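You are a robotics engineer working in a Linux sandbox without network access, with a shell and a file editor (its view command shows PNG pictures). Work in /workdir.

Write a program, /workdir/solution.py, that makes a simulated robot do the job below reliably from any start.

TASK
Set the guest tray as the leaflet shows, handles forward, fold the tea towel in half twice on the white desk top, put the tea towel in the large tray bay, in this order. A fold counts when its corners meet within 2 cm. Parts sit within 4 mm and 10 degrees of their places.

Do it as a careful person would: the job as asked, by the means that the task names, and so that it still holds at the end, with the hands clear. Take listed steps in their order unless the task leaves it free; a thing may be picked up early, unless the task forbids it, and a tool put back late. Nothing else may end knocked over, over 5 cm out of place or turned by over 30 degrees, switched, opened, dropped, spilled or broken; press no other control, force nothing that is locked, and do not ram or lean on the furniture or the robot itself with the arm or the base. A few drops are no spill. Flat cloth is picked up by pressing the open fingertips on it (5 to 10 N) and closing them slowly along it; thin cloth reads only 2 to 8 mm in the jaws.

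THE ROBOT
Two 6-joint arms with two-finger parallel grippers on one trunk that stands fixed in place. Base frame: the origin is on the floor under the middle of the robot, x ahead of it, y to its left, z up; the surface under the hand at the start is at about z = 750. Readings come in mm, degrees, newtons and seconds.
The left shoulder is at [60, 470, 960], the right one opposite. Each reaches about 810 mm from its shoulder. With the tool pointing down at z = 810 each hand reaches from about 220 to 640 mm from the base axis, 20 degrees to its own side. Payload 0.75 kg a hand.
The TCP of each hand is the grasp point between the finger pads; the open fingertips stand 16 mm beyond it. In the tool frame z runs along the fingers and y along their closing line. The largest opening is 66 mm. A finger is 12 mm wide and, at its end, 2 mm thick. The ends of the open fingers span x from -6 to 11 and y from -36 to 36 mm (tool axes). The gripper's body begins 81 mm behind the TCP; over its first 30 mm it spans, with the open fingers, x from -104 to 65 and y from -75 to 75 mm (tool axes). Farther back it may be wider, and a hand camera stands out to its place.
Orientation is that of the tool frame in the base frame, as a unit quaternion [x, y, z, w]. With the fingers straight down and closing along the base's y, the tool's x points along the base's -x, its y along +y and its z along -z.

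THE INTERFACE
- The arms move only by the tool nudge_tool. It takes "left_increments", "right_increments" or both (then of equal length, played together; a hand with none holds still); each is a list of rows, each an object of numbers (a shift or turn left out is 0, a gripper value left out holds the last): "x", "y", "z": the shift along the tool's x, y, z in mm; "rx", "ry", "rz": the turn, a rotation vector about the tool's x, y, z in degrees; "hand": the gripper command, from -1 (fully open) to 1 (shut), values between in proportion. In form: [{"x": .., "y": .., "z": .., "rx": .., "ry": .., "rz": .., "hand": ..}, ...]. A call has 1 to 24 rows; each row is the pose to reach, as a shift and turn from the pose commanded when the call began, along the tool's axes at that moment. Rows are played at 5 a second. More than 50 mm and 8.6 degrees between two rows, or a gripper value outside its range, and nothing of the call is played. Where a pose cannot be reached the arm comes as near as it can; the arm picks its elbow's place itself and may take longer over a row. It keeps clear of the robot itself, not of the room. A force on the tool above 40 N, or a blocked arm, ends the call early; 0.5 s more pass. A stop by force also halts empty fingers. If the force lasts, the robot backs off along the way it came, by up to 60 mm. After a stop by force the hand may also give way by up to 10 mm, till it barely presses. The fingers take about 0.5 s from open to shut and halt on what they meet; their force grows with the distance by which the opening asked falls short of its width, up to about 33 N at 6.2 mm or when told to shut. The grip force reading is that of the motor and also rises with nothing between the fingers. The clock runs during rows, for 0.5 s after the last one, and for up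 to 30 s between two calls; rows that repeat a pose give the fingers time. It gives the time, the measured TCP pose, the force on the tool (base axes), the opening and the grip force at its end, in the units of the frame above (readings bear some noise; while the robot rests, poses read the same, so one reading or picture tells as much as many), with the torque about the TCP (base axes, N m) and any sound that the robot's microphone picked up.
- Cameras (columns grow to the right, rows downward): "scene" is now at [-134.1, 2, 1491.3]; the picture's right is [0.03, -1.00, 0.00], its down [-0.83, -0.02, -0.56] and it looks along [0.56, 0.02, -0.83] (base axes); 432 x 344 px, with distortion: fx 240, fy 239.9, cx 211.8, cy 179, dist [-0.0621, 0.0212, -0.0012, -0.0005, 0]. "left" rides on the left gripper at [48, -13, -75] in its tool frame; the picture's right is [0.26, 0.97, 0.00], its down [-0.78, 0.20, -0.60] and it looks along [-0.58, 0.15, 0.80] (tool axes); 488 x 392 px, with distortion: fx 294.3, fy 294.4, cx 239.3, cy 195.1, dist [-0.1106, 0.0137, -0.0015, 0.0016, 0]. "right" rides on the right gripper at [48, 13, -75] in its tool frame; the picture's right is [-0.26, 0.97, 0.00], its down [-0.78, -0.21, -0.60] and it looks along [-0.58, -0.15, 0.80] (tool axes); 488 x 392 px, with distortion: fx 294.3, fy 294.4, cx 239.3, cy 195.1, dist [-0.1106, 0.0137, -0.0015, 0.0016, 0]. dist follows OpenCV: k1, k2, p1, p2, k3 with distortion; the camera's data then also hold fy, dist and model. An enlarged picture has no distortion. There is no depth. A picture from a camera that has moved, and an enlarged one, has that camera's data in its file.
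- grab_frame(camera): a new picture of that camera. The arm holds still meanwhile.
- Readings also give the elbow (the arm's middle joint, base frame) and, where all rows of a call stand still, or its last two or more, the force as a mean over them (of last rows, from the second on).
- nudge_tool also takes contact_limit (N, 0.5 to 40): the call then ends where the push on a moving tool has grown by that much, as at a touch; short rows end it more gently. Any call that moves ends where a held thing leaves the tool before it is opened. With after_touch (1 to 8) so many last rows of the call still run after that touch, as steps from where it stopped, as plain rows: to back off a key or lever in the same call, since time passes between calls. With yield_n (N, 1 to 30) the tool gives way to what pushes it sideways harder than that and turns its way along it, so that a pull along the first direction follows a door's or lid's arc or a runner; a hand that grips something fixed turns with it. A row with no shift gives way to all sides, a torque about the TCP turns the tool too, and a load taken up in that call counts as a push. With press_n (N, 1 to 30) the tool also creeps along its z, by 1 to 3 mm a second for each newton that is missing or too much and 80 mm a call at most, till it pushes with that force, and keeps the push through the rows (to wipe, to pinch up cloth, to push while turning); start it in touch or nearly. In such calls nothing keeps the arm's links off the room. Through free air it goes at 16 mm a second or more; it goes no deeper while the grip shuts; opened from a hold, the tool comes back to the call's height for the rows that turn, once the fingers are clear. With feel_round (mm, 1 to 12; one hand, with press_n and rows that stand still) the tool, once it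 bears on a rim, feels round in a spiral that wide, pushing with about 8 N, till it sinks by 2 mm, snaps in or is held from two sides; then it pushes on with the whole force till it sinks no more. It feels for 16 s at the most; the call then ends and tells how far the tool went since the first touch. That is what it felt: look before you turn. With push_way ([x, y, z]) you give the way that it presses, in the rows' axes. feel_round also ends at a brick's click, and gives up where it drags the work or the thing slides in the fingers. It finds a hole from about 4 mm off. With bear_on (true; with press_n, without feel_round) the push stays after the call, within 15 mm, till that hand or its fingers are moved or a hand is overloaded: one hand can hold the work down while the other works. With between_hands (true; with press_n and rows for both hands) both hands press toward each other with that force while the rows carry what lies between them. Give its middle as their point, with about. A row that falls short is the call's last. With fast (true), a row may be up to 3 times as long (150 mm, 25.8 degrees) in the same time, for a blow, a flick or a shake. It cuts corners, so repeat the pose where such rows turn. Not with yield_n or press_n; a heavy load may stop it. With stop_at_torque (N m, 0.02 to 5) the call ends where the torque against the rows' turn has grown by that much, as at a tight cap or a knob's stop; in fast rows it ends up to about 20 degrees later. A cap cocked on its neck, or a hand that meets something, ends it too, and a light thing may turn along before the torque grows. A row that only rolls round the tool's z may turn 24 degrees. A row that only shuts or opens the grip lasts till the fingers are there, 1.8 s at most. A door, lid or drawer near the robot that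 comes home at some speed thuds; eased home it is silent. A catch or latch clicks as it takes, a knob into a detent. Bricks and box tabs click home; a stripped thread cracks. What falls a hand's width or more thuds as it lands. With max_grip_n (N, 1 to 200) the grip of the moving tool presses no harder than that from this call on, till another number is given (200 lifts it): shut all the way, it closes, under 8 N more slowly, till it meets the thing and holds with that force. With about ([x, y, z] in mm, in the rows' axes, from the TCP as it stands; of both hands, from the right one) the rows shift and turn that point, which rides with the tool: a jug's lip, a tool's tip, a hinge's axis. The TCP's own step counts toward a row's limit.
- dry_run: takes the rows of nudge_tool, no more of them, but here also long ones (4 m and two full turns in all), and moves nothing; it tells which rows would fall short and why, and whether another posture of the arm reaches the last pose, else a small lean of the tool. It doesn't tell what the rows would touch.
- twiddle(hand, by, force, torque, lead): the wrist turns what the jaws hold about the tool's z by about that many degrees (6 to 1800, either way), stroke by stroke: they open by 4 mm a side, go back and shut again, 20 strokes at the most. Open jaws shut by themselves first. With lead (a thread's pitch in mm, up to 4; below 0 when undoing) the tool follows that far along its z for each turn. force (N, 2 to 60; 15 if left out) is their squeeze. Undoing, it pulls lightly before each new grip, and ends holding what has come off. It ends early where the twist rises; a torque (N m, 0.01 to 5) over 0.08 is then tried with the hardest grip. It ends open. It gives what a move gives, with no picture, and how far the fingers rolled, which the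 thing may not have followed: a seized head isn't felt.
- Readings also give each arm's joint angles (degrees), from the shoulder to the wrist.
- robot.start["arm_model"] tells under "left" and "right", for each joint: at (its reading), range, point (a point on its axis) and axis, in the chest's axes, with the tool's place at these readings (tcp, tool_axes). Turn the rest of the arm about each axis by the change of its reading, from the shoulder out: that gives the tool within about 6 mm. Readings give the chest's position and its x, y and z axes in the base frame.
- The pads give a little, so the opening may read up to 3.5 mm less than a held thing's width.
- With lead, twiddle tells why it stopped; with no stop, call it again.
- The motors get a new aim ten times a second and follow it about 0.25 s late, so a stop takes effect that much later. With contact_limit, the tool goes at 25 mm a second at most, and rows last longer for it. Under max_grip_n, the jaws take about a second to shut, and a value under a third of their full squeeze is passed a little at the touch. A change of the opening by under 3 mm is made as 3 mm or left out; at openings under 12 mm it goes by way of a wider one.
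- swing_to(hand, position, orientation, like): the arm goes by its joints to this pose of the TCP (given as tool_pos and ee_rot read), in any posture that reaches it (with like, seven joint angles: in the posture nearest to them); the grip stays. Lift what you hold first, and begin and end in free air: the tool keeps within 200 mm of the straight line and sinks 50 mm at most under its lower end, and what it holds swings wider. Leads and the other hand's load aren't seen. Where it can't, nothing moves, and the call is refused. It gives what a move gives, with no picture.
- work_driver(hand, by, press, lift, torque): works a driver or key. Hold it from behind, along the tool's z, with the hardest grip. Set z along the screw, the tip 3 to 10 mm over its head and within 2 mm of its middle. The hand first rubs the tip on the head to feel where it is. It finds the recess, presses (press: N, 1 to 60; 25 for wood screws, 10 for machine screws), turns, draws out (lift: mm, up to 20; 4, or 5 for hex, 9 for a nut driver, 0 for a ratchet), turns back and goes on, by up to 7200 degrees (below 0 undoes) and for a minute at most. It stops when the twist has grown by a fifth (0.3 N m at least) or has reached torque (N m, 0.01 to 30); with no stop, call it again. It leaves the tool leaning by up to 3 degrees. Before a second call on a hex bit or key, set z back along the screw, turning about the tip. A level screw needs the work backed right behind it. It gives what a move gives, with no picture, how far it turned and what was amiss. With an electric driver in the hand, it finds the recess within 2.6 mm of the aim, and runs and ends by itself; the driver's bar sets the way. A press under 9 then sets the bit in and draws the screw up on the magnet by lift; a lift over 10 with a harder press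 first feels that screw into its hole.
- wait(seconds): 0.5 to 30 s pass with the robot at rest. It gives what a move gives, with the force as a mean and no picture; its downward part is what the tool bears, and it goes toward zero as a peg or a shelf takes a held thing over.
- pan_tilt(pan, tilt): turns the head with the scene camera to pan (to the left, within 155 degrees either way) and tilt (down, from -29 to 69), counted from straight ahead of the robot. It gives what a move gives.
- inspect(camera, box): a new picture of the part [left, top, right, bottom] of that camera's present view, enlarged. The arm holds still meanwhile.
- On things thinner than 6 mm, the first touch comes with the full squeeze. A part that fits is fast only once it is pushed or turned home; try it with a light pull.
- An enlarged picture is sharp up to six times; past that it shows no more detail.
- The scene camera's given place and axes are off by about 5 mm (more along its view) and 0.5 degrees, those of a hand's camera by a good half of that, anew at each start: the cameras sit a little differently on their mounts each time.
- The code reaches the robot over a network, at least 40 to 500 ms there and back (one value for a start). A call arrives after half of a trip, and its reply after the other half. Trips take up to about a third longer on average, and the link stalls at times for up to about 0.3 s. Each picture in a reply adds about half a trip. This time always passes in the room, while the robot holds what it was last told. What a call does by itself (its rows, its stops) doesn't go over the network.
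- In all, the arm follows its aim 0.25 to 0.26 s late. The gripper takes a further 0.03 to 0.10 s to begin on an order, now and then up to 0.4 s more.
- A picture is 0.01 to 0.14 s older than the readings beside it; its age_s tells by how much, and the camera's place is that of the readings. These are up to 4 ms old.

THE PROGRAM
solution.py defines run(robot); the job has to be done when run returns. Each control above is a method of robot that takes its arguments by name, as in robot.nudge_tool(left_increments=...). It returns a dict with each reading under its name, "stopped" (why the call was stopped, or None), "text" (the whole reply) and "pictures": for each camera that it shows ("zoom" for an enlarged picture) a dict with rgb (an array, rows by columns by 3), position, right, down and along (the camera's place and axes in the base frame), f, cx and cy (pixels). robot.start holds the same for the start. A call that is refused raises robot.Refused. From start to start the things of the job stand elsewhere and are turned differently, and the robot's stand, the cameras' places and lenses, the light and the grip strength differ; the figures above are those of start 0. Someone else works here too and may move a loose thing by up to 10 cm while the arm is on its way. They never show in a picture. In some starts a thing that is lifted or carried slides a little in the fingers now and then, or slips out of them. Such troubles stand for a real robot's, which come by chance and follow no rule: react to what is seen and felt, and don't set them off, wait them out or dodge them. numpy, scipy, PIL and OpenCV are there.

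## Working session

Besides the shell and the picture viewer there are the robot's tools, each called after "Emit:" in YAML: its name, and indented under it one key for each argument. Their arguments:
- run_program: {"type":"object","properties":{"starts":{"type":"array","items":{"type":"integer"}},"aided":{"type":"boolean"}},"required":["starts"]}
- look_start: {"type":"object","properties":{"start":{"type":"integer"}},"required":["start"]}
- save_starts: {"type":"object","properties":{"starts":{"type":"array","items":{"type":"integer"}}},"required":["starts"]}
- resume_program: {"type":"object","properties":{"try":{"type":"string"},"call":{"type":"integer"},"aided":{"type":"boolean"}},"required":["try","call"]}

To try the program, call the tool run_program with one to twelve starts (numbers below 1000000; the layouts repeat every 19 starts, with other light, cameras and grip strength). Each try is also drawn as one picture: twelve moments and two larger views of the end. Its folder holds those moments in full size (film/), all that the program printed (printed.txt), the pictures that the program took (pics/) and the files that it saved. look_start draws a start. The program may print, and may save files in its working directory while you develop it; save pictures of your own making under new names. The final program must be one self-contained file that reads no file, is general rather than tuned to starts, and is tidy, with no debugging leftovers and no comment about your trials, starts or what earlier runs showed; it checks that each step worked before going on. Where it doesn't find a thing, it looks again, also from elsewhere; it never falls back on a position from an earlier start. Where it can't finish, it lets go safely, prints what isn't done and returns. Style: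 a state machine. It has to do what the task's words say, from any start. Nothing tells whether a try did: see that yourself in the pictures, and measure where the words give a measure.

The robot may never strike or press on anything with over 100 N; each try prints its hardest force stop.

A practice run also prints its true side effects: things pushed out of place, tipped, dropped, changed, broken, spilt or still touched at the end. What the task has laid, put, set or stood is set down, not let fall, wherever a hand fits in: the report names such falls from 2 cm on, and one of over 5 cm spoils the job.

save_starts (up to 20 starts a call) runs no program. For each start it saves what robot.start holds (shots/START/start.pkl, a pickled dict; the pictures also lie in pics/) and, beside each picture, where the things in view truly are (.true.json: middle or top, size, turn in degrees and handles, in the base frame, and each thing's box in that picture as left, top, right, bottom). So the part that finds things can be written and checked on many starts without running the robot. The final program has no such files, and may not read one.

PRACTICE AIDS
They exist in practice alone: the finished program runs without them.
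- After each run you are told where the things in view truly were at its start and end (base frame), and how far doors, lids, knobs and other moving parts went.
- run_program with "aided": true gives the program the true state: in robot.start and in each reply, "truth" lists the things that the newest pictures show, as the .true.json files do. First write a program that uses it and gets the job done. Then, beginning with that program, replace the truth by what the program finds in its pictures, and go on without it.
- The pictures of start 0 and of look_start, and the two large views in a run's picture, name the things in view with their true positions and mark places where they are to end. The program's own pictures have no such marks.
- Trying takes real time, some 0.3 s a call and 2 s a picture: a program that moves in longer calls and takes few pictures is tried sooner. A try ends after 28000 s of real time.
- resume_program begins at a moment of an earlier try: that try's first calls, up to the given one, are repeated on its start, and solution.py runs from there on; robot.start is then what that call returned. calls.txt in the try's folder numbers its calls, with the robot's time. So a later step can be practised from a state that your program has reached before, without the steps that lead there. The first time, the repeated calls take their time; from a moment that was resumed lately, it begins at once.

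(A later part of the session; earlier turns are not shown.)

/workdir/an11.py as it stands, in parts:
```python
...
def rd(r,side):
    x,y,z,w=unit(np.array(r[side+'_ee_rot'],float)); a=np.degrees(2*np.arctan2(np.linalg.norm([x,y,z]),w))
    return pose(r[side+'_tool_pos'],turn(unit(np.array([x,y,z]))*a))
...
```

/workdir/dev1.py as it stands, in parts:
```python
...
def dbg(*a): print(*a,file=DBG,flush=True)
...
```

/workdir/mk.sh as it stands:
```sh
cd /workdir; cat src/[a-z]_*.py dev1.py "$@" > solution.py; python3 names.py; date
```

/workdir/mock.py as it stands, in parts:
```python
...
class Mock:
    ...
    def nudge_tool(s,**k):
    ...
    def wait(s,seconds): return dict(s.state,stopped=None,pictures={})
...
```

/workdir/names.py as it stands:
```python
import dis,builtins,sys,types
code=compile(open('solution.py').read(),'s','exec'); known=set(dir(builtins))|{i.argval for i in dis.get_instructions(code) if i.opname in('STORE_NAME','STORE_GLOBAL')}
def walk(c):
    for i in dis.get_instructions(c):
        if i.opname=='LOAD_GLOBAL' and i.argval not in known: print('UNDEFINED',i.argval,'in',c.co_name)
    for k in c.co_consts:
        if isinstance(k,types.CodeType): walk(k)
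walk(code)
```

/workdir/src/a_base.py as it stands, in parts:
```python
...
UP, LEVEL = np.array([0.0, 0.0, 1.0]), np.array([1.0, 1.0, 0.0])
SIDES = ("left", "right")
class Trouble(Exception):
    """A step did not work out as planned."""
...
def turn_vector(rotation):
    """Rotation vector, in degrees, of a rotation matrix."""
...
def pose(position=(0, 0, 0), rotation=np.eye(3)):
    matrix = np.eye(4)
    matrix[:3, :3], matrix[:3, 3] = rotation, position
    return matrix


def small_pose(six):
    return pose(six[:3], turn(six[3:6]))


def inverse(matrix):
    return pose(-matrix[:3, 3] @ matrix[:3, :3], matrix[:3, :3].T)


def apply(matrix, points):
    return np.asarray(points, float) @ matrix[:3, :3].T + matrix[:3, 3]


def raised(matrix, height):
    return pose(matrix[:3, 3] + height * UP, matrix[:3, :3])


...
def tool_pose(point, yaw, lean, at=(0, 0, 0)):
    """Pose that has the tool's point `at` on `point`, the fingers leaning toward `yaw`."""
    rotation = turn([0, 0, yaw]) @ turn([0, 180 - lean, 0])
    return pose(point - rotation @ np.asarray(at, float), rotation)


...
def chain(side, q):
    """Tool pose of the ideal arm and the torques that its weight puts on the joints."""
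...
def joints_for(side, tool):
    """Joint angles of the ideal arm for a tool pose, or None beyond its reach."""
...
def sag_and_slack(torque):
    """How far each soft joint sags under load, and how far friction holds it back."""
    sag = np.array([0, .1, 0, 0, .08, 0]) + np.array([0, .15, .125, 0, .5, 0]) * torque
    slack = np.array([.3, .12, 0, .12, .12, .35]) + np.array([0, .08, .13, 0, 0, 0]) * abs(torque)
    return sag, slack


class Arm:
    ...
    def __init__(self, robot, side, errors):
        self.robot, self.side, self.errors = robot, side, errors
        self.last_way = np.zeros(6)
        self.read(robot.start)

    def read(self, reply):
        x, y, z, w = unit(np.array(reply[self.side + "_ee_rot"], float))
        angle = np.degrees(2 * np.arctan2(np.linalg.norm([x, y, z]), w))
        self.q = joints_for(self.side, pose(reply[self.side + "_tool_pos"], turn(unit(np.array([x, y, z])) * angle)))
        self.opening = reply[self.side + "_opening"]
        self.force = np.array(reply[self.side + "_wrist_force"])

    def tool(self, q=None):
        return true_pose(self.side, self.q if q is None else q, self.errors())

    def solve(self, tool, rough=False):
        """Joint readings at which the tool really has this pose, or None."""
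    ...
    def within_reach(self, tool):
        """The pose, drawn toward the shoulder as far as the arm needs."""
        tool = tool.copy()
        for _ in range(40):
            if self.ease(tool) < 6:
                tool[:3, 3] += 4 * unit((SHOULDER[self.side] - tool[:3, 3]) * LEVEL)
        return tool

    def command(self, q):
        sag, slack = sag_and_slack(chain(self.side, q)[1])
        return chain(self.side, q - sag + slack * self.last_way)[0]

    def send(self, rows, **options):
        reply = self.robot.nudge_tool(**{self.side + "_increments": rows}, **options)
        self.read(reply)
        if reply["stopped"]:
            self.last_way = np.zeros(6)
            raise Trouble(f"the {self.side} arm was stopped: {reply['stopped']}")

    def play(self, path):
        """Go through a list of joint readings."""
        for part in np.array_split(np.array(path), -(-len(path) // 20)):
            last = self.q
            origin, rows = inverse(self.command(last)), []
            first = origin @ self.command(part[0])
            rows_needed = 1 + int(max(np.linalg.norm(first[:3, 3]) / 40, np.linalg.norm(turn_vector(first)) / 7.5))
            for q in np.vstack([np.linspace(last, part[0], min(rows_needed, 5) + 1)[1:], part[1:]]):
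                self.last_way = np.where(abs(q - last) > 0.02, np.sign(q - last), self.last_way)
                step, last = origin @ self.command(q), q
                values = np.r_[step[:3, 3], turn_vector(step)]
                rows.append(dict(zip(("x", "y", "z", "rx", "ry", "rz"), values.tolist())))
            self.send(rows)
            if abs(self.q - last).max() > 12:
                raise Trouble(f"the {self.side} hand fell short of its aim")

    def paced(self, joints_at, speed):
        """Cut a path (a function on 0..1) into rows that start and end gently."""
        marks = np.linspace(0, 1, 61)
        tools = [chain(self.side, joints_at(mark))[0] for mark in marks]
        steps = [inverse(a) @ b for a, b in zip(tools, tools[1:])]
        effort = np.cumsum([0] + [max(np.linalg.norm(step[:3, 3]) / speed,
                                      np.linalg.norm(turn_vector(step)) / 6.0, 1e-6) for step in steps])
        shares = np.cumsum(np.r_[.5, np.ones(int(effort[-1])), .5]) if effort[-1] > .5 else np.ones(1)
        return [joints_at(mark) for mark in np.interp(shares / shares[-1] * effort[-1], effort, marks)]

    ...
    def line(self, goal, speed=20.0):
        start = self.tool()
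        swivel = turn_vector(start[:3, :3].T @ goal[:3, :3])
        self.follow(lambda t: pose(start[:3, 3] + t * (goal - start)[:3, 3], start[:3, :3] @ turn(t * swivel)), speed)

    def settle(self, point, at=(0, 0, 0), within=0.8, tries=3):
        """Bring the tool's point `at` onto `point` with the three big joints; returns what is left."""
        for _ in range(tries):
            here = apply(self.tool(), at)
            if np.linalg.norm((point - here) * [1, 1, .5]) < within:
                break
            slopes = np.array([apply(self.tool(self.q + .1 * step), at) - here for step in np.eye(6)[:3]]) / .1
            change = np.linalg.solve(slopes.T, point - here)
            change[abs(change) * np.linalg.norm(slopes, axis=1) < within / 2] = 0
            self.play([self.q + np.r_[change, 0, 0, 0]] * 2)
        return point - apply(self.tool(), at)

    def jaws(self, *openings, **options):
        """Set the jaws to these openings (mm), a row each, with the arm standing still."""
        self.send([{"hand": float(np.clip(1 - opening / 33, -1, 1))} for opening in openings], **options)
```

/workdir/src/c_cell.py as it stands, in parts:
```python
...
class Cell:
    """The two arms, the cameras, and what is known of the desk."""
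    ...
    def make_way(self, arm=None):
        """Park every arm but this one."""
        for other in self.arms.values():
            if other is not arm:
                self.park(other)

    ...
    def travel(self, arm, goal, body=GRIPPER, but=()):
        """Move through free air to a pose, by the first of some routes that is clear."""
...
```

```bash
cd /workdir && python3 - <<'E'
def sub(f,a,b):
    s=open(f).read(); assert s.count(a)==1,(f,a,s.count(a)); open(f,'w').write(s.replace(a,b))
E
cat > p2.py <<'E'
import os
NUMBER=int(os.getcwd().split('start')[-1])
def main(robot):
    C=Cell(robot); C.make_way(); rng=np.random.default_rng(NUMBER); np.set_printoptions(precision=2)
    side=SIDES[NUMBER%2]; A=C.arms[side]; s=1 if side=='left' else -1; at=np.array([0,0,20.]); mode=NUMBER//2%3
    def rest(n): A.read(robot.wait(seconds=n))
    for k in range(14):
        x,y,lean=[(515,70,20),(350,0,0),(450,250,0),(515,135,10),(515,0,27),(330,330,0),(560,300,10)][k%7]
        p=np.array([x,y*s,900.])+rng.normal(0,5,3); T=tool_pose(p,-45*s+rng.normal(0,8),lean,at)
        C.travel(A,A.within_reach(raised(T,40))); rest(1); A.line(raised(T,15),10); out=[]
        for n in (0,.5,.5,1,2):
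            if n: rest(n)
            out.append(apply(A.tool(),at)-p-15*UP)
        dbg('tail',*out); p=p+np.r_[rng.normal(0,1.5,2),0]; out=[apply(A.tool(),at)-p-15*UP]
        for n in range(3):
            here=apply(A.tool(),at); e=p+15*UP-here
            J=np.array([apply(A.tool(A.q+.1*step),at)-here for step in np.eye(6)])/.1
            if mode==0: ch=np.r_[np.linalg.solve(J[:3].T,e),0,0,0]; ch[abs(ch)*np.linalg.norm(J,axis=1)<.5]=0; A.play([A.q+ch]*6)
            if mode==1: ch=np.r_[0,0,0,np.linalg.solve(J[3:5,:2].T,e[:2]),0]; ch[abs(ch)*np.linalg.norm(J,axis=1)<.3]=0; A.play([A.q+ch]*6)
            if mode==2: ch=np.r_[np.linalg.solve(J[:3].T,e*.6),0,0,0]; ch[abs(ch)*np.linalg.norm(J,axis=1)<.5]=0; A.play([A.q+ch]*6)
            out.append(apply(A.tool(),at)-p-15*UP)
        dbg('settle',*out)
        A.line(pose(p-A.tool()[:3,:3]@at,A.tool()[:3,:3]),7); a=apply(A.tool(),at)-p; rest(1.5); dbg('down',a,apply(A.tool(),at)-p)
E
sh mk.sh p2.py; python3 mock.py 0 3 4
```

```text
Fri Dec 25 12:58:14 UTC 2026
real 0 cpu 1
0 Traceback (most recent call last):
  File "/workdir/solution.py", line 192, in send
    reply = self.robot.nudge_tool(**{self.side + "_increments": rows}, **options)
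  File "/workdir/solution.py", line 1025, in f
    r = getattr(s.r, n)(**k); LOG.append((n, k, r))
  File "/workdir/mock.py", line 18, in nudge_tool
    if np.linalg.norm(d-lp)>50*m or np.degrees((lr.inv()*q).magnitude())>8.6*m: raise Refused(f'row too far {d-lp} {np.degrees((lr.inv()*q).as_rotvec())}')
                                                                                ^^^^^^^^^^^^^^^^^^^^^^^^^^^^^^^^^^^^^^^^^^^^^^^^^^^^^^^^^^^^^^^^^^^^^^^^^^^
Refused: row too far [29.13 10.79 40.06] [-0.07  5.47 -1.16]

real 1 cpu 2
3 ok 87 172
real 1 cpu 3
4 ok 87 175
```

```bash
cd /workdir && cat > ed.py <<'E'
def sub(f,a,b):
    f='/workdir/'+f; s=open(f).read(); assert s.count(a)==1,(f,a,s.count(a)); open(f,'w').write(s.replace(a,b))
def between(f,a,b,new):
    f='/workdir/'+f; s=open(f).read(); assert s.count(a)==1,(f,a,s.count(a)); i=s.index(a); j=s.index(b,i) if b else len(s); open(f,'w').write(s[:i]+new+s[j:])
A,B,C,D,E,F,G='src/a_base.py src/b_vision.py src/c_cell.py src/d_parts.py src/e_sight.py src/f_cloth.py src/g_job.py'.split()
E
python3 - <<'E'
from ed import *
between(A,'    def play(self, path):','    def paced','''    def play(self, path):
        """Go through a list of joint readings."""
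        for part in np.array_split(np.array(path), -(-len(path) // 20)):
            last, rows = self.q, [np.zeros(6)]
            origin = inverse(self.command(last))
            for q in part:
                self.last_way = np.where(abs(q - last) > 0.02, np.sign(q - last), self.last_way)
                step, last = origin @ self.command(q), q
                row = np.r_[step[:3, 3], turn_vector(step)]
                length = np.linalg.norm((row - rows[-1]).reshape(2, 3), axis=1) / [48, 8.4]
                rows += list(np.linspace(rows[-1], row, int(length.max()) + 2)[1:])
            for first in range(1, len(rows), 24):
                steps = [inverse(small_pose(rows[first - 1])) @ small_pose(row) for row in rows[first:first + 24]]
                self.send([dict(zip(("x", "y", "z", "rx", "ry", "rz"), [*step[:3, 3], *turn_vector(step)]))
                           for step in steps])
            if abs(self.q - last).max() > 12:
                raise Trouble(f"the {self.side} hand fell short of its aim")

''')
sub(A,'[*step[:3, 3], *turn_vector(step)]','np.r_[step[:3, 3], turn_vector(step)].tolist()')
E
sh mk.sh p2.py; python3 mock.py 0 3 4
```

```text
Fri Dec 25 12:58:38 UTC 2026
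real 1 cpu 1
0 ok 87 178
real 1 cpu 2
3 ok 87 172
real 1 cpu 3
4 ok 87 175
```

Emit:
run_program:
  starts: [0,1,2,3,4,5]

```text
start 0: the program ran to its end; ended at 355 s after 171 calls; force stops 0; side effects: none; picture: runs/024_start0/film.png
truly, at the start (base frame, mm): guest tray middle [401.0, 32.0, 760.0], turned -90.0 degrees; red cup holder middle [458.0, -195.0, 776.0], turned -180.0 degrees; small white cup middle [353.0, -282.0, 786.0], turned -87.0 degrees; yellow cup holder middle [294.0, -195.0, 776.0], turned -180.0 degrees; small white cup middle [441.0, -297.0, 786.0], turned -117.0 degrees; green cup holder middle [547.0, -173.0, 776.0], turned 88.0 degrees; small white cup middle [395.0, -429.0, 780.0], turned -55.0 degrees; blue cup holder middle [376.0, -195.0, 776.0], turned -180.0 degrees; small white cup middle [555.0, -249.0, 786.0], turned -85.0 degrees; tea towel middle [478.0, 403.0, 751.0], its own corners [[232.0, 465.0, 752.0], [337.0, 190.0, 751.0], [725.0, 341.0, 754.0], [615.0, 617.0, 752.0]], 99% lying open; white desk top top [507.0, 35.0, 750.0], turned -90.0 degrees; large tray bay top [346.0, 31.0, 755.0], turned -90.0 degrees; cup board middle [414.0, -250.0, 753.0], turned -90.0 degrees; tray leaflet middle [699.0, -60.0, 883.0], turned -90.0 degrees
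truly, at the end (base frame, mm): guest tray middle [401.0, 32.0, 760.0], turned -90.0 degrees; red cup holder middle [458.0, -195.0, 776.0], turned -180.0 degrees; small white cup middle [353.0, -282.0, 786.0], turned -87.0 degrees; yellow cup holder middle [294.0, -195.0, 776.0], turned -180.0 degrees; small white cup middle [441.0, -297.0, 786.0], turned -117.0 degrees; green cup holder middle [547.0, -173.0, 776.0], turned 88.0 degrees; small white cup middle [395.0, -429.0, 780.0], turned -55.0 degrees; blue cup holder middle [376.0, -195.0, 776.0], turned -180.0 degrees; small white cup middle [555.0, -249.0, 786.0], turned -85.0 degrees; tea towel middle [478.0, 403.0, 751.0], its own corners [[232.0, 465.0, 752.0], [337.0, 190.0, 751.0], [725.0, 341.0, 754.0], [615.0, 617.0, 752.0]], 99% lying open; white desk top top [507.0, 35.0, 750.0], turned -90.0 degrees; large tray bay top [346.0, 31.0, 755.0], turned -90.0 degrees; cup board middle [414.0, -250.0, 753.0], turned -90.0 degrees; tray leaflet middle [699.0, -60.0, 883.0], turned -90.0 degrees
real 223 cpu 2

start 1: the program ran to its end; ended at 314 s after 171 calls; force stops 0; side effects: none; picture: runs/024_start1/film.png
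truly, at the start (base frame, mm): guest tray middle [415.0, 36.0, 760.0], turned -87.0 degrees; red cup holder middle [460.0, -414.0, 770.0], turned 89.0 degrees; small white cup middle [322.0, -282.0, 786.0], turned -82.0 degrees; yellow cup holder middle [599.0, -399.0, 770.0], turned -87.0 degrees; small white cup middle [362.0, -413.0, 780.0], turned -138.0 degrees; green cup holder middle [540.0, -195.0, 776.0], turned -180.0 degrees; small white cup middle [484.0, -293.0, 786.0], turned 28.0 degrees; blue cup holder middle [376.0, -195.0, 776.0], turned -180.0 degrees; small white cup middle [460.0, -173.0, 786.0], turned 16.0 degrees; tea towel middle [515.0, 358.0, 751.0], its own corners [[315.0, 513.0, 752.0], [301.0, 219.0, 751.0], [718.0, 202.0, 754.0], [727.0, 500.0, 752.0]], 99% lying open; white desk top top [507.0, 35.0, 750.0], turned -90.0 degrees; large tray bay top [361.0, 33.0, 755.0], turned -87.0 degrees; cup board middle [414.0, -250.0, 753.0], turned -90.0 degrees; tray leaflet middle [702.0, -59.0, 883.0], turned -88.0 degrees
truly, at the end (base frame, mm): guest tray middle [415.0, 36.0, 760.0], turned -87.0 degrees; red cup holder middle [460.0, -414.0, 770.0], turned 89.0 degrees; small white cup middle [322.0, -282.0, 786.0], turned -82.0 degrees; yellow cup holder middle [599.0, -399.0, 770.0], turned -87.0 degrees; small white cup middle [362.0, -413.0, 780.0], turned -138.0 degrees; green cup holder middle [540.0, -195.0, 776.0], turned -180.0 degrees; small white cup middle [484.0, -293.0, 786.0], turned 28.0 degrees; blue cup holder middle [376.0, -195.0, 776.0], turned -180.0 degrees; small white cup middle [460.0, -173.0, 786.0], turned 16.0 degrees; tea towel middle [515.0, 358.0, 751.0], its own corners [[315.0, 513.0, 752.0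], [301.0, 219.0, 751.0], [718.0, 202.0, 754.0], [727.0, 500.0, 752.0]], 99% lying open; white desk top top [507.0, 35.0, 750.0], turned -90.0 degrees; large tray bay top [361.0, 33.0, 755.0], turned -87.0 degrees; cup board middle [414.0, -250.0, 753.0], turned -90.0 degrees; tray leaflet middle [702.0, -59.0, 883.0], turned -88.0 degrees
real 211 cpu 2

start 2: the program ran to its end; ended at 303 s after 171 calls; force stops 0; side effects: none; picture: runs/024_start2/film.png
truly, at the start (base frame, mm): guest tray middle [408.0, 26.0, 760.0], turned -93.0 degrees; red cup holder middle [467.0, -189.0, 776.0], turned -179.0 degrees; small white cup middle [305.0, -298.0, 786.0], turned -89.0 degrees; yellow cup holder middle [303.0, -193.0, 776.0], turned -179.0 degrees; small white cup middle [296.0, -388.0, 780.0], turned -143.0 degrees; green cup holder middle [467.0, -397.0, 770.0], turned -1.0 degrees; small white cup middle [583.0, -402.0, 780.0], turned 150.0 degrees; blue cup holder middle [385.0, -191.0, 776.0], turned -179.0 degrees; small white cup middle [386.0, -290.0, 786.0], turned -3.0 degrees; tea towel middle [519.0, 411.0, 751.0], its own corners [[313.0, 558.0, 752.0], [311.0, 263.0, 751.0], [728.0, 264.0, 754.0], [725.0, 561.0, 752.0]], 99% lying open; white desk top top [507.0, 35.0, 750.0], turned -90.0 degrees; large tray bay top [353.0, 30.0, 755.0], turned -93.0 degrees; cup board middle [424.0, -245.0, 753.0], turned -89.0 degrees
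truly, at the end (base frame, mm): guest tray middle [408.0, 26.0, 760.0], turned -93.0 degrees; red cup holder middle [467.0, -189.0, 776.0], turned -179.0 degrees; small white cup middle [305.0, -298.0, 786.0], turned -89.0 degrees; yellow cup holder middle [303.0, -193.0, 776.0], turned -179.0 degrees; small white cup middle [296.0, -388.0, 780.0], turned -143.0 degrees; green cup holder middle [467.0, -397.0, 770.0], turned -1.0 degrees; small white cup middle [583.0, -402.0, 780.0], turned 150.0 degrees; blue cup holder middle [385.0, -191.0, 776.0], turned -179.0 degrees; small white cup middle [386.0, -290.0, 786.0], turned -3.0 degrees; tea towel middle [519.0, 411.0, 751.0], its own corners [[313.0, 558.0, 752.0], [311.0, 263.0, 751.0], [728.0, 264.0, 754.0], [725.0, 561.0, 752.0]], 99% lying open; white desk top top [507.0, 35.0, 750.0], turned -90.0 degrees; large tray bay top [353.0, 30.0, 755.0], turned -93.0 degrees; tray leaflet middle [699.0, -60.0, 883.0], turned -90.0 degrees; cup board middle [424.0, -245.0, 753.0], turned -89.0 degrees
real 188 cpu 2

start 3: the program ran to its end; ended at 363 s after 171 calls; force stops 0; side effects: none; picture: runs/024_start3/film.png
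truly, at the start (base frame, mm): guest tray middle [401.0, 16.0, 760.0], turned -89.0 degrees; red cup holder middle [472.0, -419.0, 770.0], turned -106.0 degrees; small white cup middle [294.0, -300.0, 786.0], turned -90.0 degrees; yellow cup holder middle [294.0, -195.0, 776.0], turned 180.0 degrees; small white cup middle [460.0, -302.0, 786.0], turned -69.0 degrees; green cup holder middle [478.0, -196.0, 776.0], turned 119.0 degrees; small white cup middle [674.0, -350.0, 780.0], turned 1.0 degrees; blue cup holder middle [376.0, -195.0, 776.0], turned 180.0 degrees; small white cup middle [540.0, -300.0, 786.0], turned -90.0 degrees; tea towel middle [502.0, 405.0, 751.0], its own corners [[327.0, 587.0, 752.0], [270.0, 297.0, 751.0], [680.0, 222.0, 754.0], [732.0, 515.0, 752.0]], 99% lying open; white desk top top [507.0, 34.0, 750.0], turned -90.0 degrees; large tray bay top [346.0, 15.0, 755.0], turned -89.0 degrees; cup board middle [414.0, -250.0, 753.0], turned -90.0 degrees; tray leaflet middle [704.0, -37.0, 883.0], turned -88.0 degrees
truly, at the end (base frame, mm): guest tray middle [401.0, 16.0, 760.0], turned -89.0 degrees; red cup holder middle [472.0, -419.0, 770.0], turned -106.0 degrees; small white cup middle [294.0, -300.0, 786.0], turned -90.0 degrees; yellow cup holder middle [294.0, -195.0, 776.0], turned 180.0 degrees; small white cup middle [460.0, -302.0, 786.0], turned -69.0 degrees; green cup holder middle [478.0, -196.0, 776.0], turned 119.0 degrees; small white cup middle [674.0, -350.0, 780.0], turned 1.0 degrees; blue cup holder middle [376.0, -195.0, 776.0], turned 180.0 degrees; small white cup middle [540.0, -300.0, 786.0], turned -90.0 degrees; tea towel middle [502.0, 405.0, 751.0], its own corners [[327.0, 587.0, 752.0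], [270.0, 297.0, 751.0], [680.0, 222.0, 754.0], [732.0, 515.0, 752.0]], 99% lying open; white desk top top [507.0, 34.0, 750.0], turned -90.0 degrees; large tray bay top [346.0, 15.0, 755.0], turned -89.0 degrees; cup board middle [414.0, -250.0, 753.0], turned -90.0 degrees; tray leaflet middle [704.0, -37.0, 883.0], turned -88.0 degrees
real 227 cpu 2

start 4: the program ran to its end; ended at 328 s after 171 calls; force stops 0; side effects: none; picture: runs/024_start4/film.png
truly, at the start (base frame, mm): guest tray middle [408.0, 18.0, 760.0], turned -93.0 degrees; red cup holder middle [521.0, -428.0, 770.0], turned -84.0 degrees; small white cup middle [294.0, -300.0, 786.0], turned -90.0 degrees; yellow cup holder middle [350.0, -421.0, 770.0], turned 107.0 degrees; small white cup middle [386.0, -288.0, 786.0], turned -80.0 degrees; green cup holder middle [540.0, -195.0, 776.0], turned -180.0 degrees; small white cup middle [696.0, -331.0, 780.0], turned -74.0 degrees; blue cup holder middle [376.0, -195.0, 776.0], turned -180.0 degrees; small white cup middle [485.0, -294.0, 786.0], turned -11.0 degrees; tea towel middle [503.0, 400.0, 751.0], its own corners [[328.0, 583.0, 752.0], [271.0, 293.0, 751.0], [681.0, 217.0, 754.0], [733.0, 509.0, 752.0]], 99% lying open; white desk top top [507.0, 35.0, 750.0], turned -90.0 degrees; large tray bay top [354.0, 21.0, 755.0], turned -93.0 degrees; cup board middle [414.0, -250.0, 753.0], turned -90.0 degrees; tray leaflet middle [703.0, -58.0, 883.0], turned -89.0 degrees
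truly, at the end (base frame, mm): guest tray middle [408.0, 18.0, 760.0], turned -93.0 degrees; red cup holder middle [521.0, -428.0, 770.0], turned -84.0 degrees; small white cup middle [294.0, -300.0, 786.0], turned -90.0 degrees; yellow cup holder middle [350.0, -421.0, 770.0], turned 107.0 degrees; small white cup middle [386.0, -288.0, 786.0], turned -80.0 degrees; green cup holder middle [540.0, -195.0, 776.0], turned -180.0 degrees; small white cup middle [696.0, -331.0, 780.0], turned -74.0 degrees; blue cup holder middle [376.0, -195.0, 776.0], turned -180.0 degrees; small white cup middle [485.0, -294.0, 786.0], turned -11.0 degrees; tea towel middle [503.0, 400.0, 751.0], its own corners [[328.0, 583.0, 752.0], [271.0, 293.0, 751.0], [681.0, 217.0, 754.0], [733.0, 509.0, 752.0]], 99% lying open; white desk top top [507.0, 35.0, 750.0], turned -90.0 degrees; large tray bay top [354.0, 21.0, 755.0], turned -93.0 degrees; tray leaflet middle [703.0, -58.0, 883.0], turned -89.0 degrees; cup board middle [414.0, -250.0, 753.0], turned -90.0 degrees
real 198 cpu 2

start 5: the program ran to its end; ended at 296 s after 171 calls; force stops 0; side effects: none; picture: runs/024_start5/film.png
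truly, at the start (base frame, mm): guest tray middle [409.0, 30.0, 760.0], turned -94.0 degrees; red cup holder middle [458.0, -195.0, 776.0], turned 180.0 degrees; small white cup middle [396.0, -416.0, 780.0], turned 88.0 degrees; yellow cup holder middle [294.0, -195.0, 776.0], turned 180.0 degrees; small white cup middle [377.0, -239.0, 786.0], turned -73.0 degrees; green cup holder middle [540.0, -195.0, 776.0], turned 180.0 degrees; small white cup middle [539.0, -286.0, 786.0], turned -11.0 degrees; blue cup holder middle [487.0, -430.0, 770.0], turned -19.0 degrees; small white cup middle [675.0, -388.0, 780.0], turned 112.0 degrees; tea towel middle [488.0, 351.0, 751.0], its own corners [[265.0, 469.0, 752.0], [300.0, 178.0, 756.0], [714.0, 232.0, 754.0], [672.0, 526.0, 752.0]], 99% lying open; white desk top top [507.0, 34.0, 750.0], turned -90.0 degrees; large tray bay top [355.0, 34.0, 755.0], turned -94.0 degrees
truly, at the end (base frame, mm): guest tray middle [409.0, 30.0, 760.0], turned -94.0 degrees; red cup holder middle [458.0, -195.0, 776.0], turned 180.0 degrees; small white cup middle [396.0, -416.0, 780.0], turned 88.0 degrees; yellow cup holder middle [294.0, -195.0, 776.0], turned 180.0 degrees; small white cup middle [377.0, -239.0, 786.0], turned -73.0 degrees; green cup holder middle [540.0, -195.0, 776.0], turned 180.0 degrees; small white cup middle [539.0, -286.0, 786.0], turned -11.0 degrees; blue cup holder middle [487.0, -430.0, 770.0], turned -19.0 degrees; small white cup middle [675.0, -388.0, 780.0], turned 112.0 degrees; tea towel middle [488.0, 351.0, 751.0], its own corners [[265.0, 469.0, 752.0], [300.0, 178.0, 756.0], [714.0, 232.0, 754.0], [672.0, 526.0, 752.0]], 99% lying open; white desk top top [507.0, 34.0, 750.0],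 turned -90.0 degrees; large tray bay top [355.0, 34.0, 755.0], turned -94.0 degrees; cup board middle [414.0, -250.0, 753.0], turned -90.0 degrees; tray leaflet middle [699.0, -60.0, 883.0], turned -90.0 degrees
real 189 cpu 2
```

```bash
cd /workdir && python3 - <<'E'
import re,numpy as np
np.set_printoptions(precision=2,suppress=True,linewidth=200)
for n in range(6):
    D={}
    for l in open(f'runs/024_start{n}/dbg.txt'):
        D.setdefault(l.split()[0],[]).append([np.fromstring(x,sep=' ') for x in re.findall(r'\[(.*?)\]',l)])
    D={k:np.array(v) for k,v in D.items()}
    print(n,'mode',n//2%3)
    for k,v in D.items(): print('  ',k,'xy rms',np.sqrt((v[...,:2]**2).sum(-1).mean(0)),'max',np.sqrt((v[...,:2]**2).sum(-1).max(0)),'z',np.sqrt((v[...,2]**2).mean(0)))
    print('   tail steps',np.linalg.norm(np.diff(D['tail'],axis=1),axis=-1).mean(0))
E
```

```text
0 mode 0
   tail xy rms [1.48 1.67 1.73 1.87 2.04] max [3.02 3.18 3.22 3.33 3.59] z [2.27 2.59 2.73 2.92 3.22]
   settle xy rms [1.87 1.67 2.17 1.34] max [2.97 3.45 4.57 2.26] z [3.22 4.39 3.17 1.8 ]
   down xy rms [1.7  1.96] max [3.25 3.5 ] z [1.96 2.24]
   tail steps [0.75 0.37 0.38 0.61]
1 mode 0
   tail xy rms [1.57 1.8  1.81 1.82 1.98] max [2.6  2.83 3.14 3.27 3.62] z [1.51 1.73 1.89 2.28 2.63]
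   settle xy rms [2.81 1.74 1.73 2.11] max [4.41 2.64 2.97 3.65] z [2.63 3.02 2.85 3.44]
   down xy rms [1.51 1.65] max [2.81 3.03] z [2.17 2.25]
   tail steps [0.85 0.42 0.74 0.57]
2 mode 1
   tail xy rms [1.28 1.38 1.4  1.44 1.59] max [2.92 3.41 3.5  3.57 3.86] z [1.07 1.56 1.67 1.9  2.32]
   settle xy rms [2.69 1.2  0.99 1.2 ] max [6.22 1.98 1.85 1.91] z [2.32 2.96 3.29 3.51]
   down xy rms [2.16 1.92] max [3.66 3.22] z [3.71 3.12]
   tail steps [0.85 0.31 0.39 0.64]
3 mode 1
   tail xy rms [1.38 1.53 1.63 1.7  1.79] max [2.23 2.82 3.03 3.11 3.28] z [0.95 1.17 1.51 1.89 2.31]
   settle xy rms [2.46 0.79 1.19 0.86] max [4.31 1.55 2.74 2.07] z [2.31 2.75 3.43 3.46]
   down xy rms [2.38 2.19] max [4.51 4.39] z [3.97 3.48]
   tail steps [0.72 0.5  0.53 0.59]
4 mode 2
   tail xy rms [2.53 2.71 2.78 2.85 2.97] max [5.53 6.04 6.12 6.34 6.39] z [1.28 1.75 1.98 2.28 2.65]
   settle xy rms [3.99 1.92 2.21 1.56] max [8.76 3.86 4.54 2.67] z [2.65 2.95 3.28 2.67]
   down xy rms [1.8  2.01] max [2.95 3.15] z [2.26 2.79]
   tail steps [0.67 0.36 0.43 0.52]
5 mode 2
   tail xy rms [1.47 1.61 1.71 1.78 1.94] max [2.73 2.91 3.   3.09 3.13] z [1.08 1.26 1.42 1.72 2.12]
   settle xy rms [2.67 1.39 1.6  1.34] max [4.88 2.25 2.98 2.76] z [2.12 1.91 2.16 1.81]
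   down xy rms [1.35 1.46] max [2.2  2.64] z [1.58 2.08]
   tail steps [0.56 0.27 0.37 0.59]
```

```bash
cd /workdir && cat > an13.py <<'E'
exec(open('an11.py').read().split("if __name__")[0])
from scipy.optimize import least_squares
DATA=[]
for d in sorted(glob.glob('runs/024_*')):
    L=pickle.load(open(d+'/log.pkl','rb')); s=SIDES[int(d[-1])%2]; cmd=rd(L[0][2],s); seq=[]; t=0
    for n,k,r in L[1:]:
        qs=[joints_for(s,cmd)]; rows=k.get(s+'_increments',[]); T=cmd
        for w in rows: T=cmd@small_pose(np.array([w.get(a,0) for a in('x','y','z','rx','ry','rz')])); qs.append(joints_for(s,T))
        cmd=T; q=joints_for(s,rd(r,s))
        if any(x is None for x in qs): seq.append(None); continue
        seq.append((np.array(qs),q,r['clock']-t,chain(s,q)[1])); t=r['clock']
    DATA.append(seq)
def resid(p,j,out=False):
    m,tc,g1,g2,tail=p; R=[]
    for seq in DATA:
        b=0; q=None
        for e in seq:
            if e is None: q=None; continue
            qs,qr,dt,tq=e; sag,slack=[x[j] for x in sag_and_slack(tq)]; slack=slack*m; c=qs[:,j]+sag
            if q is not None:
                x=q; moved=False; n=len(c)-1; idle=max(dt-.2*n,0)
                for ci in c[1:]:
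                    l=ci+b-x
                    if abs(l)>slack: x+=l-np.sign(l)*slack; moved=True
                    x+=(ci+b-x)*(1-np.exp(-.2*tc))
                x+=(c[-1]+b-x)*(1-np.exp(-idle*tc))
                if n and moved: x-=tail*np.sign(c[-1]-c[-2])*min(abs(c[-1]-c[-2]),1)
                err=qr[j]-x; big=abs(c[-1]-c[0])>4
                if not big: R.append((err,n>0,moved))
                b+=(g1 if big else g2 if moved else 0)*err
            q=qr[j]
    R=np.array(R,float)
    return R if out else R[:,0]
for j in range(6):
    r=least_squares(resid,[1,.1,.8,.5,0.05],args=(j,),loss='soft_l1',f_scale=.2,diff_step=.02); R=resid(r.x,j,True); R0=resid([1,0,1,1,0],j,True)
    f=lambda R:[R[(R[:,1]==a)&(R[:,2]==b),0].std().round(3) for a,b in((0,0),(1,0),(1,1))]
    print(j,r.x,'wait/held/moved',*f(R),' plain',*f(R0))
E
python3 an13.py
```

```text
0 [ 1.    0.05  0.42  0.44 -0.05] wait/held/moved 0.028 0.045 0.106  plain 0.032 0.051 0.151
1 [1.   0.03 0.55 0.43 0.13] wait/held/moved 0.07 0.08 0.196  plain 0.08 0.101 0.233
2 [0.61 0.08 0.69 0.49 0.48] wait/held/moved 0.122 0.134 0.314  plain 0.142 0.22 0.444
3 [ 1.3   0.02  0.8   0.59 -0.06] wait/held/moved 0.074 0.145 0.259  plain 0.075 0.137 0.268
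4 [1.2  0.11 0.76 0.43 0.03] wait/held/moved 0.117 0.234 0.284  plain 0.123 0.289 0.317
5 [0.79 0.05 0.48 0.43 0.19] wait/held/moved 0.071 0.119 0.193  plain 0.073 0.13 0.238
```

```bash
cd /workdir && python3 - <<'E'
from ed import *
sub(A,'''        self.last_way = np.zeros(6)
        self.read(robot.start)
''','''        self.read(robot.start)
        self.aimed = self.q
''')
between(A,'    def command(self, q):','    def paced','''    def command(self, q, way=0):
        """The pose to ask for so that the joints get to q, turning this way against their friction."""
        sag, slack = sag_and_slack(chain(self.side, q)[1])
        return chain(self.side, q - sag + slack * way)[0]

    def send(self, rows, **options):
        reply = self.robot.nudge_tool(**{self.side + "_increments": rows}, **options)
        self.read(reply)
        if reply["stopped"]:
            raise Trouble(f"the {self.side} arm was stopped: {reply['stopped']}")

    def play(self, path):
        """Go through a list of joint readings, and end with no push left on the joints."""
        for part in np.array_split(np.array(path), -(-len(path) // 20)):
            origin = inverse(self.command(self.q + np.clip((self.aimed - self.q) / 2, -.3, .3)))
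            last, way, commands = self.q, np.zeros(6), []
            for q in part:
                turning = abs(q - last) > 0.05
                way, last = np.where(turning, np.sign(q - last), way), np.where(turning, q, last)
                commands.append(self.command(q, way))
            rows, self.aimed = [np.zeros(6)], part[-1]
            for command in commands + 2 * commands[-1:] + [self.command(self.aimed)]:
                row = np.r_[(origin @ command)[:3, 3], turn_vector(origin @ command)]
                length = np.linalg.norm((row - rows[-1]).reshape(2, 3), axis=1) / [48, 8.4]
                rows += list(np.linspace(rows[-1], row, int(length.max()) + 2)[1:])
            for first in range(1, len(rows), 24):
                steps = [inverse(small_pose(rows[first - 1])) @ small_pose(row) for row in rows[first:first + 24]]
                self.send([dict(zip(("x", "y", "z", "rx", "ry", "rz"), np.r_[step[:3, 3], turn_vector(step)].tolist()))
                           for step in steps])
            if abs(self.q - self.aimed).max() > 12:
                raise Trouble(f"the {self.side} hand fell short of its aim")

''')
between(A,'    def settle(','    def jaws','''    def settle(self, point, at=(0, 0, 0), within=1.0, tries=3):
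        """Bring the tool's point `at` onto a nearby `point`, by the shoulder and the wrist alone."""
        fine = np.eye(6)[[1, 3, 4]]
        for _ in range(tries):
            start = end = self.q
            if np.linalg.norm((point - apply(self.tool(), at)) * [1, 1, .4]) < within:
                break
            for _ in range(2):
                here = apply(self.tool(end), at)
                slopes = np.array([apply(self.tool(end + .1 * step), at) - here for step in fine]) / .1
                end = end + np.linalg.solve(slopes.T, point - here) @ fine
            end = np.where(abs(end - start) > .12, end, start)
            self.play(self.paced(lambda t: start + t * (end - start), 7))
        return point - apply(self.tool(), at)

''')
E
cat > p2.py <<'E'
import os
NUMBER=int(os.getcwd().split('start')[-1])
def main(robot):
    C=Cell(robot); C.make_way(); rng=np.random.default_rng(NUMBER); np.set_printoptions(precision=2)
    side=SIDES[NUMBER%2]; A=C.arms[side]; s=1 if side=='left' else -1; at=np.array([0,0,20.])
    def rest(n): A.read(robot.wait(seconds=n))
    for k in range(14):
        x,y,lean=[(515,70,20),(350,0,0),(450,250,0),(515,135,10),(515,0,27),(330,330,0),(560,300,10)][k%7]
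        p=np.array([x,y*s,900.])+rng.normal(0,5,3); T=tool_pose(p,-45*s+rng.normal(0,8),lean,at)
        C.travel(A,A.within_reach(raised(T,40))); rest(1); A.line(raised(T,15),10); out=[]
        for n in (0,1.5):
            if n: rest(n)
            out.append(apply(A.tool(),at)-p-15*UP)
        dbg('tail',*out); p=p+np.r_[rng.normal(0,1.5,2),0]; out=[apply(A.tool(),at)-p-15*UP]
        for n in range(3): out.append(-A.settle(p+15*UP,at,.7,1))
        dbg('settle',*out)
        dbg('down',-A.settle(p,at,1,1),-A.settle(p,at,1,1))
E
cat > an14.py <<'E'
import re,sys,glob,numpy as np
np.set_printoptions(precision=2,suppress=True,linewidth=200)
for d in sorted(glob.glob(f'runs/{sys.argv[1]}_*')):
    D={}
    for l in open(d+'/dbg.txt'):
        D.setdefault(l.split()[0],[]).append([np.fromstring(x,sep=' ') for x in re.findall(r'\[(.*?)\]',l)])
    D={k:np.array(v) for k,v in D.items()}; print(d)
    for k,v in D.items(): print('  ',k,'xy rms',np.sqrt((v[...,:2]**2).sum(-1).mean(0)),'max',np.sqrt((v[...,:2]**2).sum(-1).max(0)),'z',v[...,2].mean(0),v[...,2].std(0))
E
sh mk.sh p2.py; python3 mock.py 0 3
```

```text
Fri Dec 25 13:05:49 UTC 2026
real 1 cpu 2
0 ok 58 138
real 1 cpu 3
3 ok 60 142
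```

Emit:
run_program:
  starts: [0,1,4,3]
  aided: true

```text
start 0: the program ran to its end; ended at 253 s after 111 calls; force stops 0; side effects: none; picture: runs/025_start0/film.png
truly, at the start (base frame, mm): guest tray middle [401.0, 32.0, 760.0], turned -90.0 degrees; red cup holder middle [458.0, -195.0, 776.0], turned -180.0 degrees; small white cup middle [353.0, -282.0, 786.0], turned -87.0 degrees; yellow cup holder middle [294.0, -195.0, 776.0], turned -180.0 degrees; small white cup middle [441.0, -297.0, 786.0], turned -117.0 degrees; green cup holder middle [547.0, -173.0, 776.0], turned 88.0 degrees; small white cup middle [395.0, -429.0, 780.0], turned -55.0 degrees; blue cup holder middle [376.0, -195.0, 776.0], turned -180.0 degrees; small white cup middle [555.0, -249.0, 786.0], turned -85.0 degrees; tea towel middle [478.0, 403.0, 751.0], its own corners [[232.0, 465.0, 752.0], [337.0, 190.0, 751.0], [725.0, 341.0, 754.0], [615.0, 617.0, 752.0]], 99% lying open; white desk top top [507.0, 35.0, 750.0], turned -90.0 degrees; large tray bay top [346.0, 31.0, 755.0], turned -90.0 degrees; cup board middle [414.0, -250.0, 753.0], turned -90.0 degrees; tray leaflet middle [699.0, -60.0, 883.0], turned -90.0 degrees
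truly, at the end (base frame, mm): guest tray middle [401.0, 32.0, 760.0], turned -90.0 degrees; red cup holder middle [458.0, -195.0, 776.0], turned -180.0 degrees; small white cup middle [353.0, -282.0, 786.0], turned -87.0 degrees; yellow cup holder middle [294.0, -195.0, 776.0], turned -180.0 degrees; small white cup middle [441.0, -297.0, 786.0], turned -117.0 degrees; green cup holder middle [547.0, -173.0, 776.0], turned 88.0 degrees; small white cup middle [395.0, -429.0, 780.0], turned -55.0 degrees; blue cup holder middle [376.0, -195.0, 776.0], turned -180.0 degrees; small white cup middle [555.0, -249.0, 786.0], turned -85.0 degrees; tea towel middle [478.0, 403.0, 751.0], its own corners [[232.0, 465.0, 752.0], [337.0, 190.0, 751.0], [725.0, 341.0, 754.0], [615.0, 617.0, 752.0]], 99% lying open; white desk top top [507.0, 35.0, 750.0], turned -90.0 degrees; large tray bay top [346.0, 31.0, 755.0], turned -90.0 degrees; cup board middle [414.0, -250.0, 753.0], turned -90.0 degrees; tray leaflet middle [699.0, -60.0, 883.0], turned -90.0 degrees
real 153 cpu 1

start 1: the program ran to its end; ended at 218 s after 105 calls; force stops 0; side effects: none; picture: runs/025_start1/film.png
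truly, at the start (base frame, mm): guest tray middle [415.0, 36.0, 760.0], turned -87.0 degrees; red cup holder middle [460.0, -414.0, 770.0], turned 89.0 degrees; small white cup middle [322.0, -282.0, 786.0], turned -82.0 degrees; yellow cup holder middle [599.0, -399.0, 770.0], turned -87.0 degrees; small white cup middle [362.0, -413.0, 780.0], turned -138.0 degrees; green cup holder middle [540.0, -195.0, 776.0], turned -180.0 degrees; small white cup middle [484.0, -293.0, 786.0], turned 28.0 degrees; blue cup holder middle [376.0, -195.0, 776.0], turned -180.0 degrees; small white cup middle [460.0, -173.0, 786.0], turned 16.0 degrees; tea towel middle [515.0, 358.0, 751.0], its own corners [[315.0, 513.0, 752.0], [301.0, 219.0, 751.0], [718.0, 202.0, 754.0], [727.0, 500.0, 752.0]], 99% lying open; white desk top top [507.0, 35.0, 750.0], turned -90.0 degrees; large tray bay top [361.0, 33.0, 755.0], turned -87.0 degrees; cup board middle [414.0, -250.0, 753.0], turned -90.0 degrees; tray leaflet middle [702.0, -59.0, 883.0], turned -88.0 degrees
truly, at the end (base frame, mm): guest tray middle [415.0, 36.0, 760.0], turned -87.0 degrees; red cup holder middle [460.0, -414.0, 770.0], turned 89.0 degrees; small white cup middle [322.0, -282.0, 786.0], turned -82.0 degrees; yellow cup holder middle [599.0, -399.0, 770.0], turned -87.0 degrees; small white cup middle [362.0, -413.0, 780.0], turned -138.0 degrees; green cup holder middle [540.0, -195.0, 776.0], turned -180.0 degrees; small white cup middle [484.0, -293.0, 786.0], turned 28.0 degrees; blue cup holder middle [376.0, -195.0, 776.0], turned -180.0 degrees; small white cup middle [460.0, -173.0, 786.0], turned 16.0 degrees; tea towel middle [515.0, 358.0, 751.0], its own corners [[315.0, 513.0, 752.0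], [301.0, 219.0, 751.0], [718.0, 202.0, 754.0], [727.0, 500.0, 752.0]], 99% lying open; white desk top top [507.0, 35.0, 750.0], turned -90.0 degrees; large tray bay top [361.0, 33.0, 755.0], turned -87.0 degrees; cup board middle [414.0, -250.0, 753.0], turned -90.0 degrees; tray leaflet middle [702.0, -59.0, 883.0], turned -88.0 degrees
real 133 cpu 1

start 4: the program ran to its end; ended at 236 s after 112 calls; force stops 0; side effects: none; picture: runs/025_start4/film.png
truly, at the start (base frame, mm): guest tray middle [408.0, 18.0, 760.0], turned -93.0 degrees; red cup holder middle [521.0, -428.0, 770.0], turned -84.0 degrees; small white cup middle [294.0, -300.0, 786.0], turned -90.0 degrees; yellow cup holder middle [350.0, -421.0, 770.0], turned 107.0 degrees; small white cup middle [386.0, -288.0, 786.0], turned -80.0 degrees; green cup holder middle [540.0, -195.0, 776.0], turned -180.0 degrees; small white cup middle [696.0, -331.0, 780.0], turned -74.0 degrees; blue cup holder middle [376.0, -195.0, 776.0], turned -180.0 degrees; small white cup middle [485.0, -294.0, 786.0], turned -11.0 degrees; tea towel middle [503.0, 400.0, 751.0], its own corners [[328.0, 583.0, 752.0], [271.0, 293.0, 751.0], [681.0, 217.0, 754.0], [733.0, 509.0, 752.0]], 99% lying open; white desk top top [507.0, 35.0, 750.0], turned -90.0 degrees; large tray bay top [354.0, 21.0, 755.0], turned -93.0 degrees; cup board middle [414.0, -250.0, 753.0], turned -90.0 degrees; tray leaflet middle [703.0, -58.0, 883.0], turned -89.0 degrees
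truly, at the end (base frame, mm): guest tray middle [408.0, 18.0, 760.0], turned -93.0 degrees; red cup holder middle [521.0, -428.0, 770.0], turned -84.0 degrees; small white cup middle [294.0, -300.0, 786.0], turned -90.0 degrees; yellow cup holder middle [350.0, -421.0, 770.0], turned 107.0 degrees; small white cup middle [386.0, -288.0, 786.0], turned -80.0 degrees; green cup holder middle [540.0, -195.0, 776.0], turned -180.0 degrees; small white cup middle [696.0, -331.0, 780.0], turned -74.0 degrees; blue cup holder middle [376.0, -195.0, 776.0], turned -180.0 degrees; small white cup middle [485.0, -294.0, 786.0], turned -11.0 degrees; tea towel middle [503.0, 400.0, 751.0], its own corners [[328.0, 583.0, 752.0], [271.0, 293.0, 751.0], [681.0, 217.0, 754.0], [733.0, 509.0, 752.0]], 99% lying open; white desk top top [507.0, 35.0, 750.0], turned -90.0 degrees; large tray bay top [354.0, 21.0, 755.0], turned -93.0 degrees; tray leaflet middle [703.0, -58.0, 883.0], turned -89.0 degrees; cup board middle [414.0, -250.0, 753.0], turned -90.0 degrees
real 146 cpu 1

start 3: the program ran to its end; ended at 262 s after 113 calls; force stops 0; side effects: none; picture: runs/025_start3/film.png
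truly, at the start (base frame, mm): guest tray middle [401.0, 16.0, 760.0], turned -89.0 degrees; red cup holder middle [472.0, -419.0, 770.0], turned -106.0 degrees; small white cup middle [294.0, -300.0, 786.0], turned -90.0 degrees; yellow cup holder middle [294.0, -195.0, 776.0], turned 180.0 degrees; small white cup middle [460.0, -302.0, 786.0], turned -69.0 degrees; green cup holder middle [478.0, -196.0, 776.0], turned 119.0 degrees; small white cup middle [674.0, -350.0, 780.0], turned 1.0 degrees; blue cup holder middle [376.0, -195.0, 776.0], turned 180.0 degrees; small white cup middle [540.0, -300.0, 786.0], turned -90.0 degrees; tea towel middle [502.0, 405.0, 751.0], its own corners [[327.0, 587.0, 752.0], [270.0, 297.0, 751.0], [680.0, 222.0, 754.0], [732.0, 515.0, 752.0]], 99% lying open; white desk top top [507.0, 34.0, 750.0], turned -90.0 degrees; large tray bay top [346.0, 15.0, 755.0], turned -89.0 degrees; cup board middle [414.0, -250.0, 753.0], turned -90.0 degrees; tray leaflet middle [704.0, -37.0, 883.0], turned -88.0 degrees
truly, at the end (base frame, mm): guest tray middle [401.0, 16.0, 760.0], turned -89.0 degrees; red cup holder middle [472.0, -419.0, 770.0], turned -106.0 degrees; small white cup middle [294.0, -300.0, 786.0], turned -90.0 degrees; yellow cup holder middle [294.0, -195.0, 776.0], turned 180.0 degrees; small white cup middle [460.0, -302.0, 786.0], turned -69.0 degrees; green cup holder middle [478.0, -196.0, 776.0], turned 119.0 degrees; small white cup middle [674.0, -350.0, 780.0], turned 1.0 degrees; blue cup holder middle [376.0, -195.0, 776.0], turned 180.0 degrees; small white cup middle [540.0, -300.0, 786.0], turned -90.0 degrees; tea towel middle [502.0, 405.0, 751.0], its own corners [[327.0, 587.0, 752.0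], [270.0, 297.0, 751.0], [680.0, 222.0, 754.0], [732.0, 515.0, 752.0]], 99% lying open; white desk top top [507.0, 34.0, 750.0], turned -90.0 degrees; large tray bay top [346.0, 15.0, 755.0], turned -89.0 degrees; cup board middle [414.0, -250.0, 753.0], turned -90.0 degrees; tray leaflet middle [704.0, -37.0, 883.0], turned -88.0 degrees
real 160 cpu 1
```

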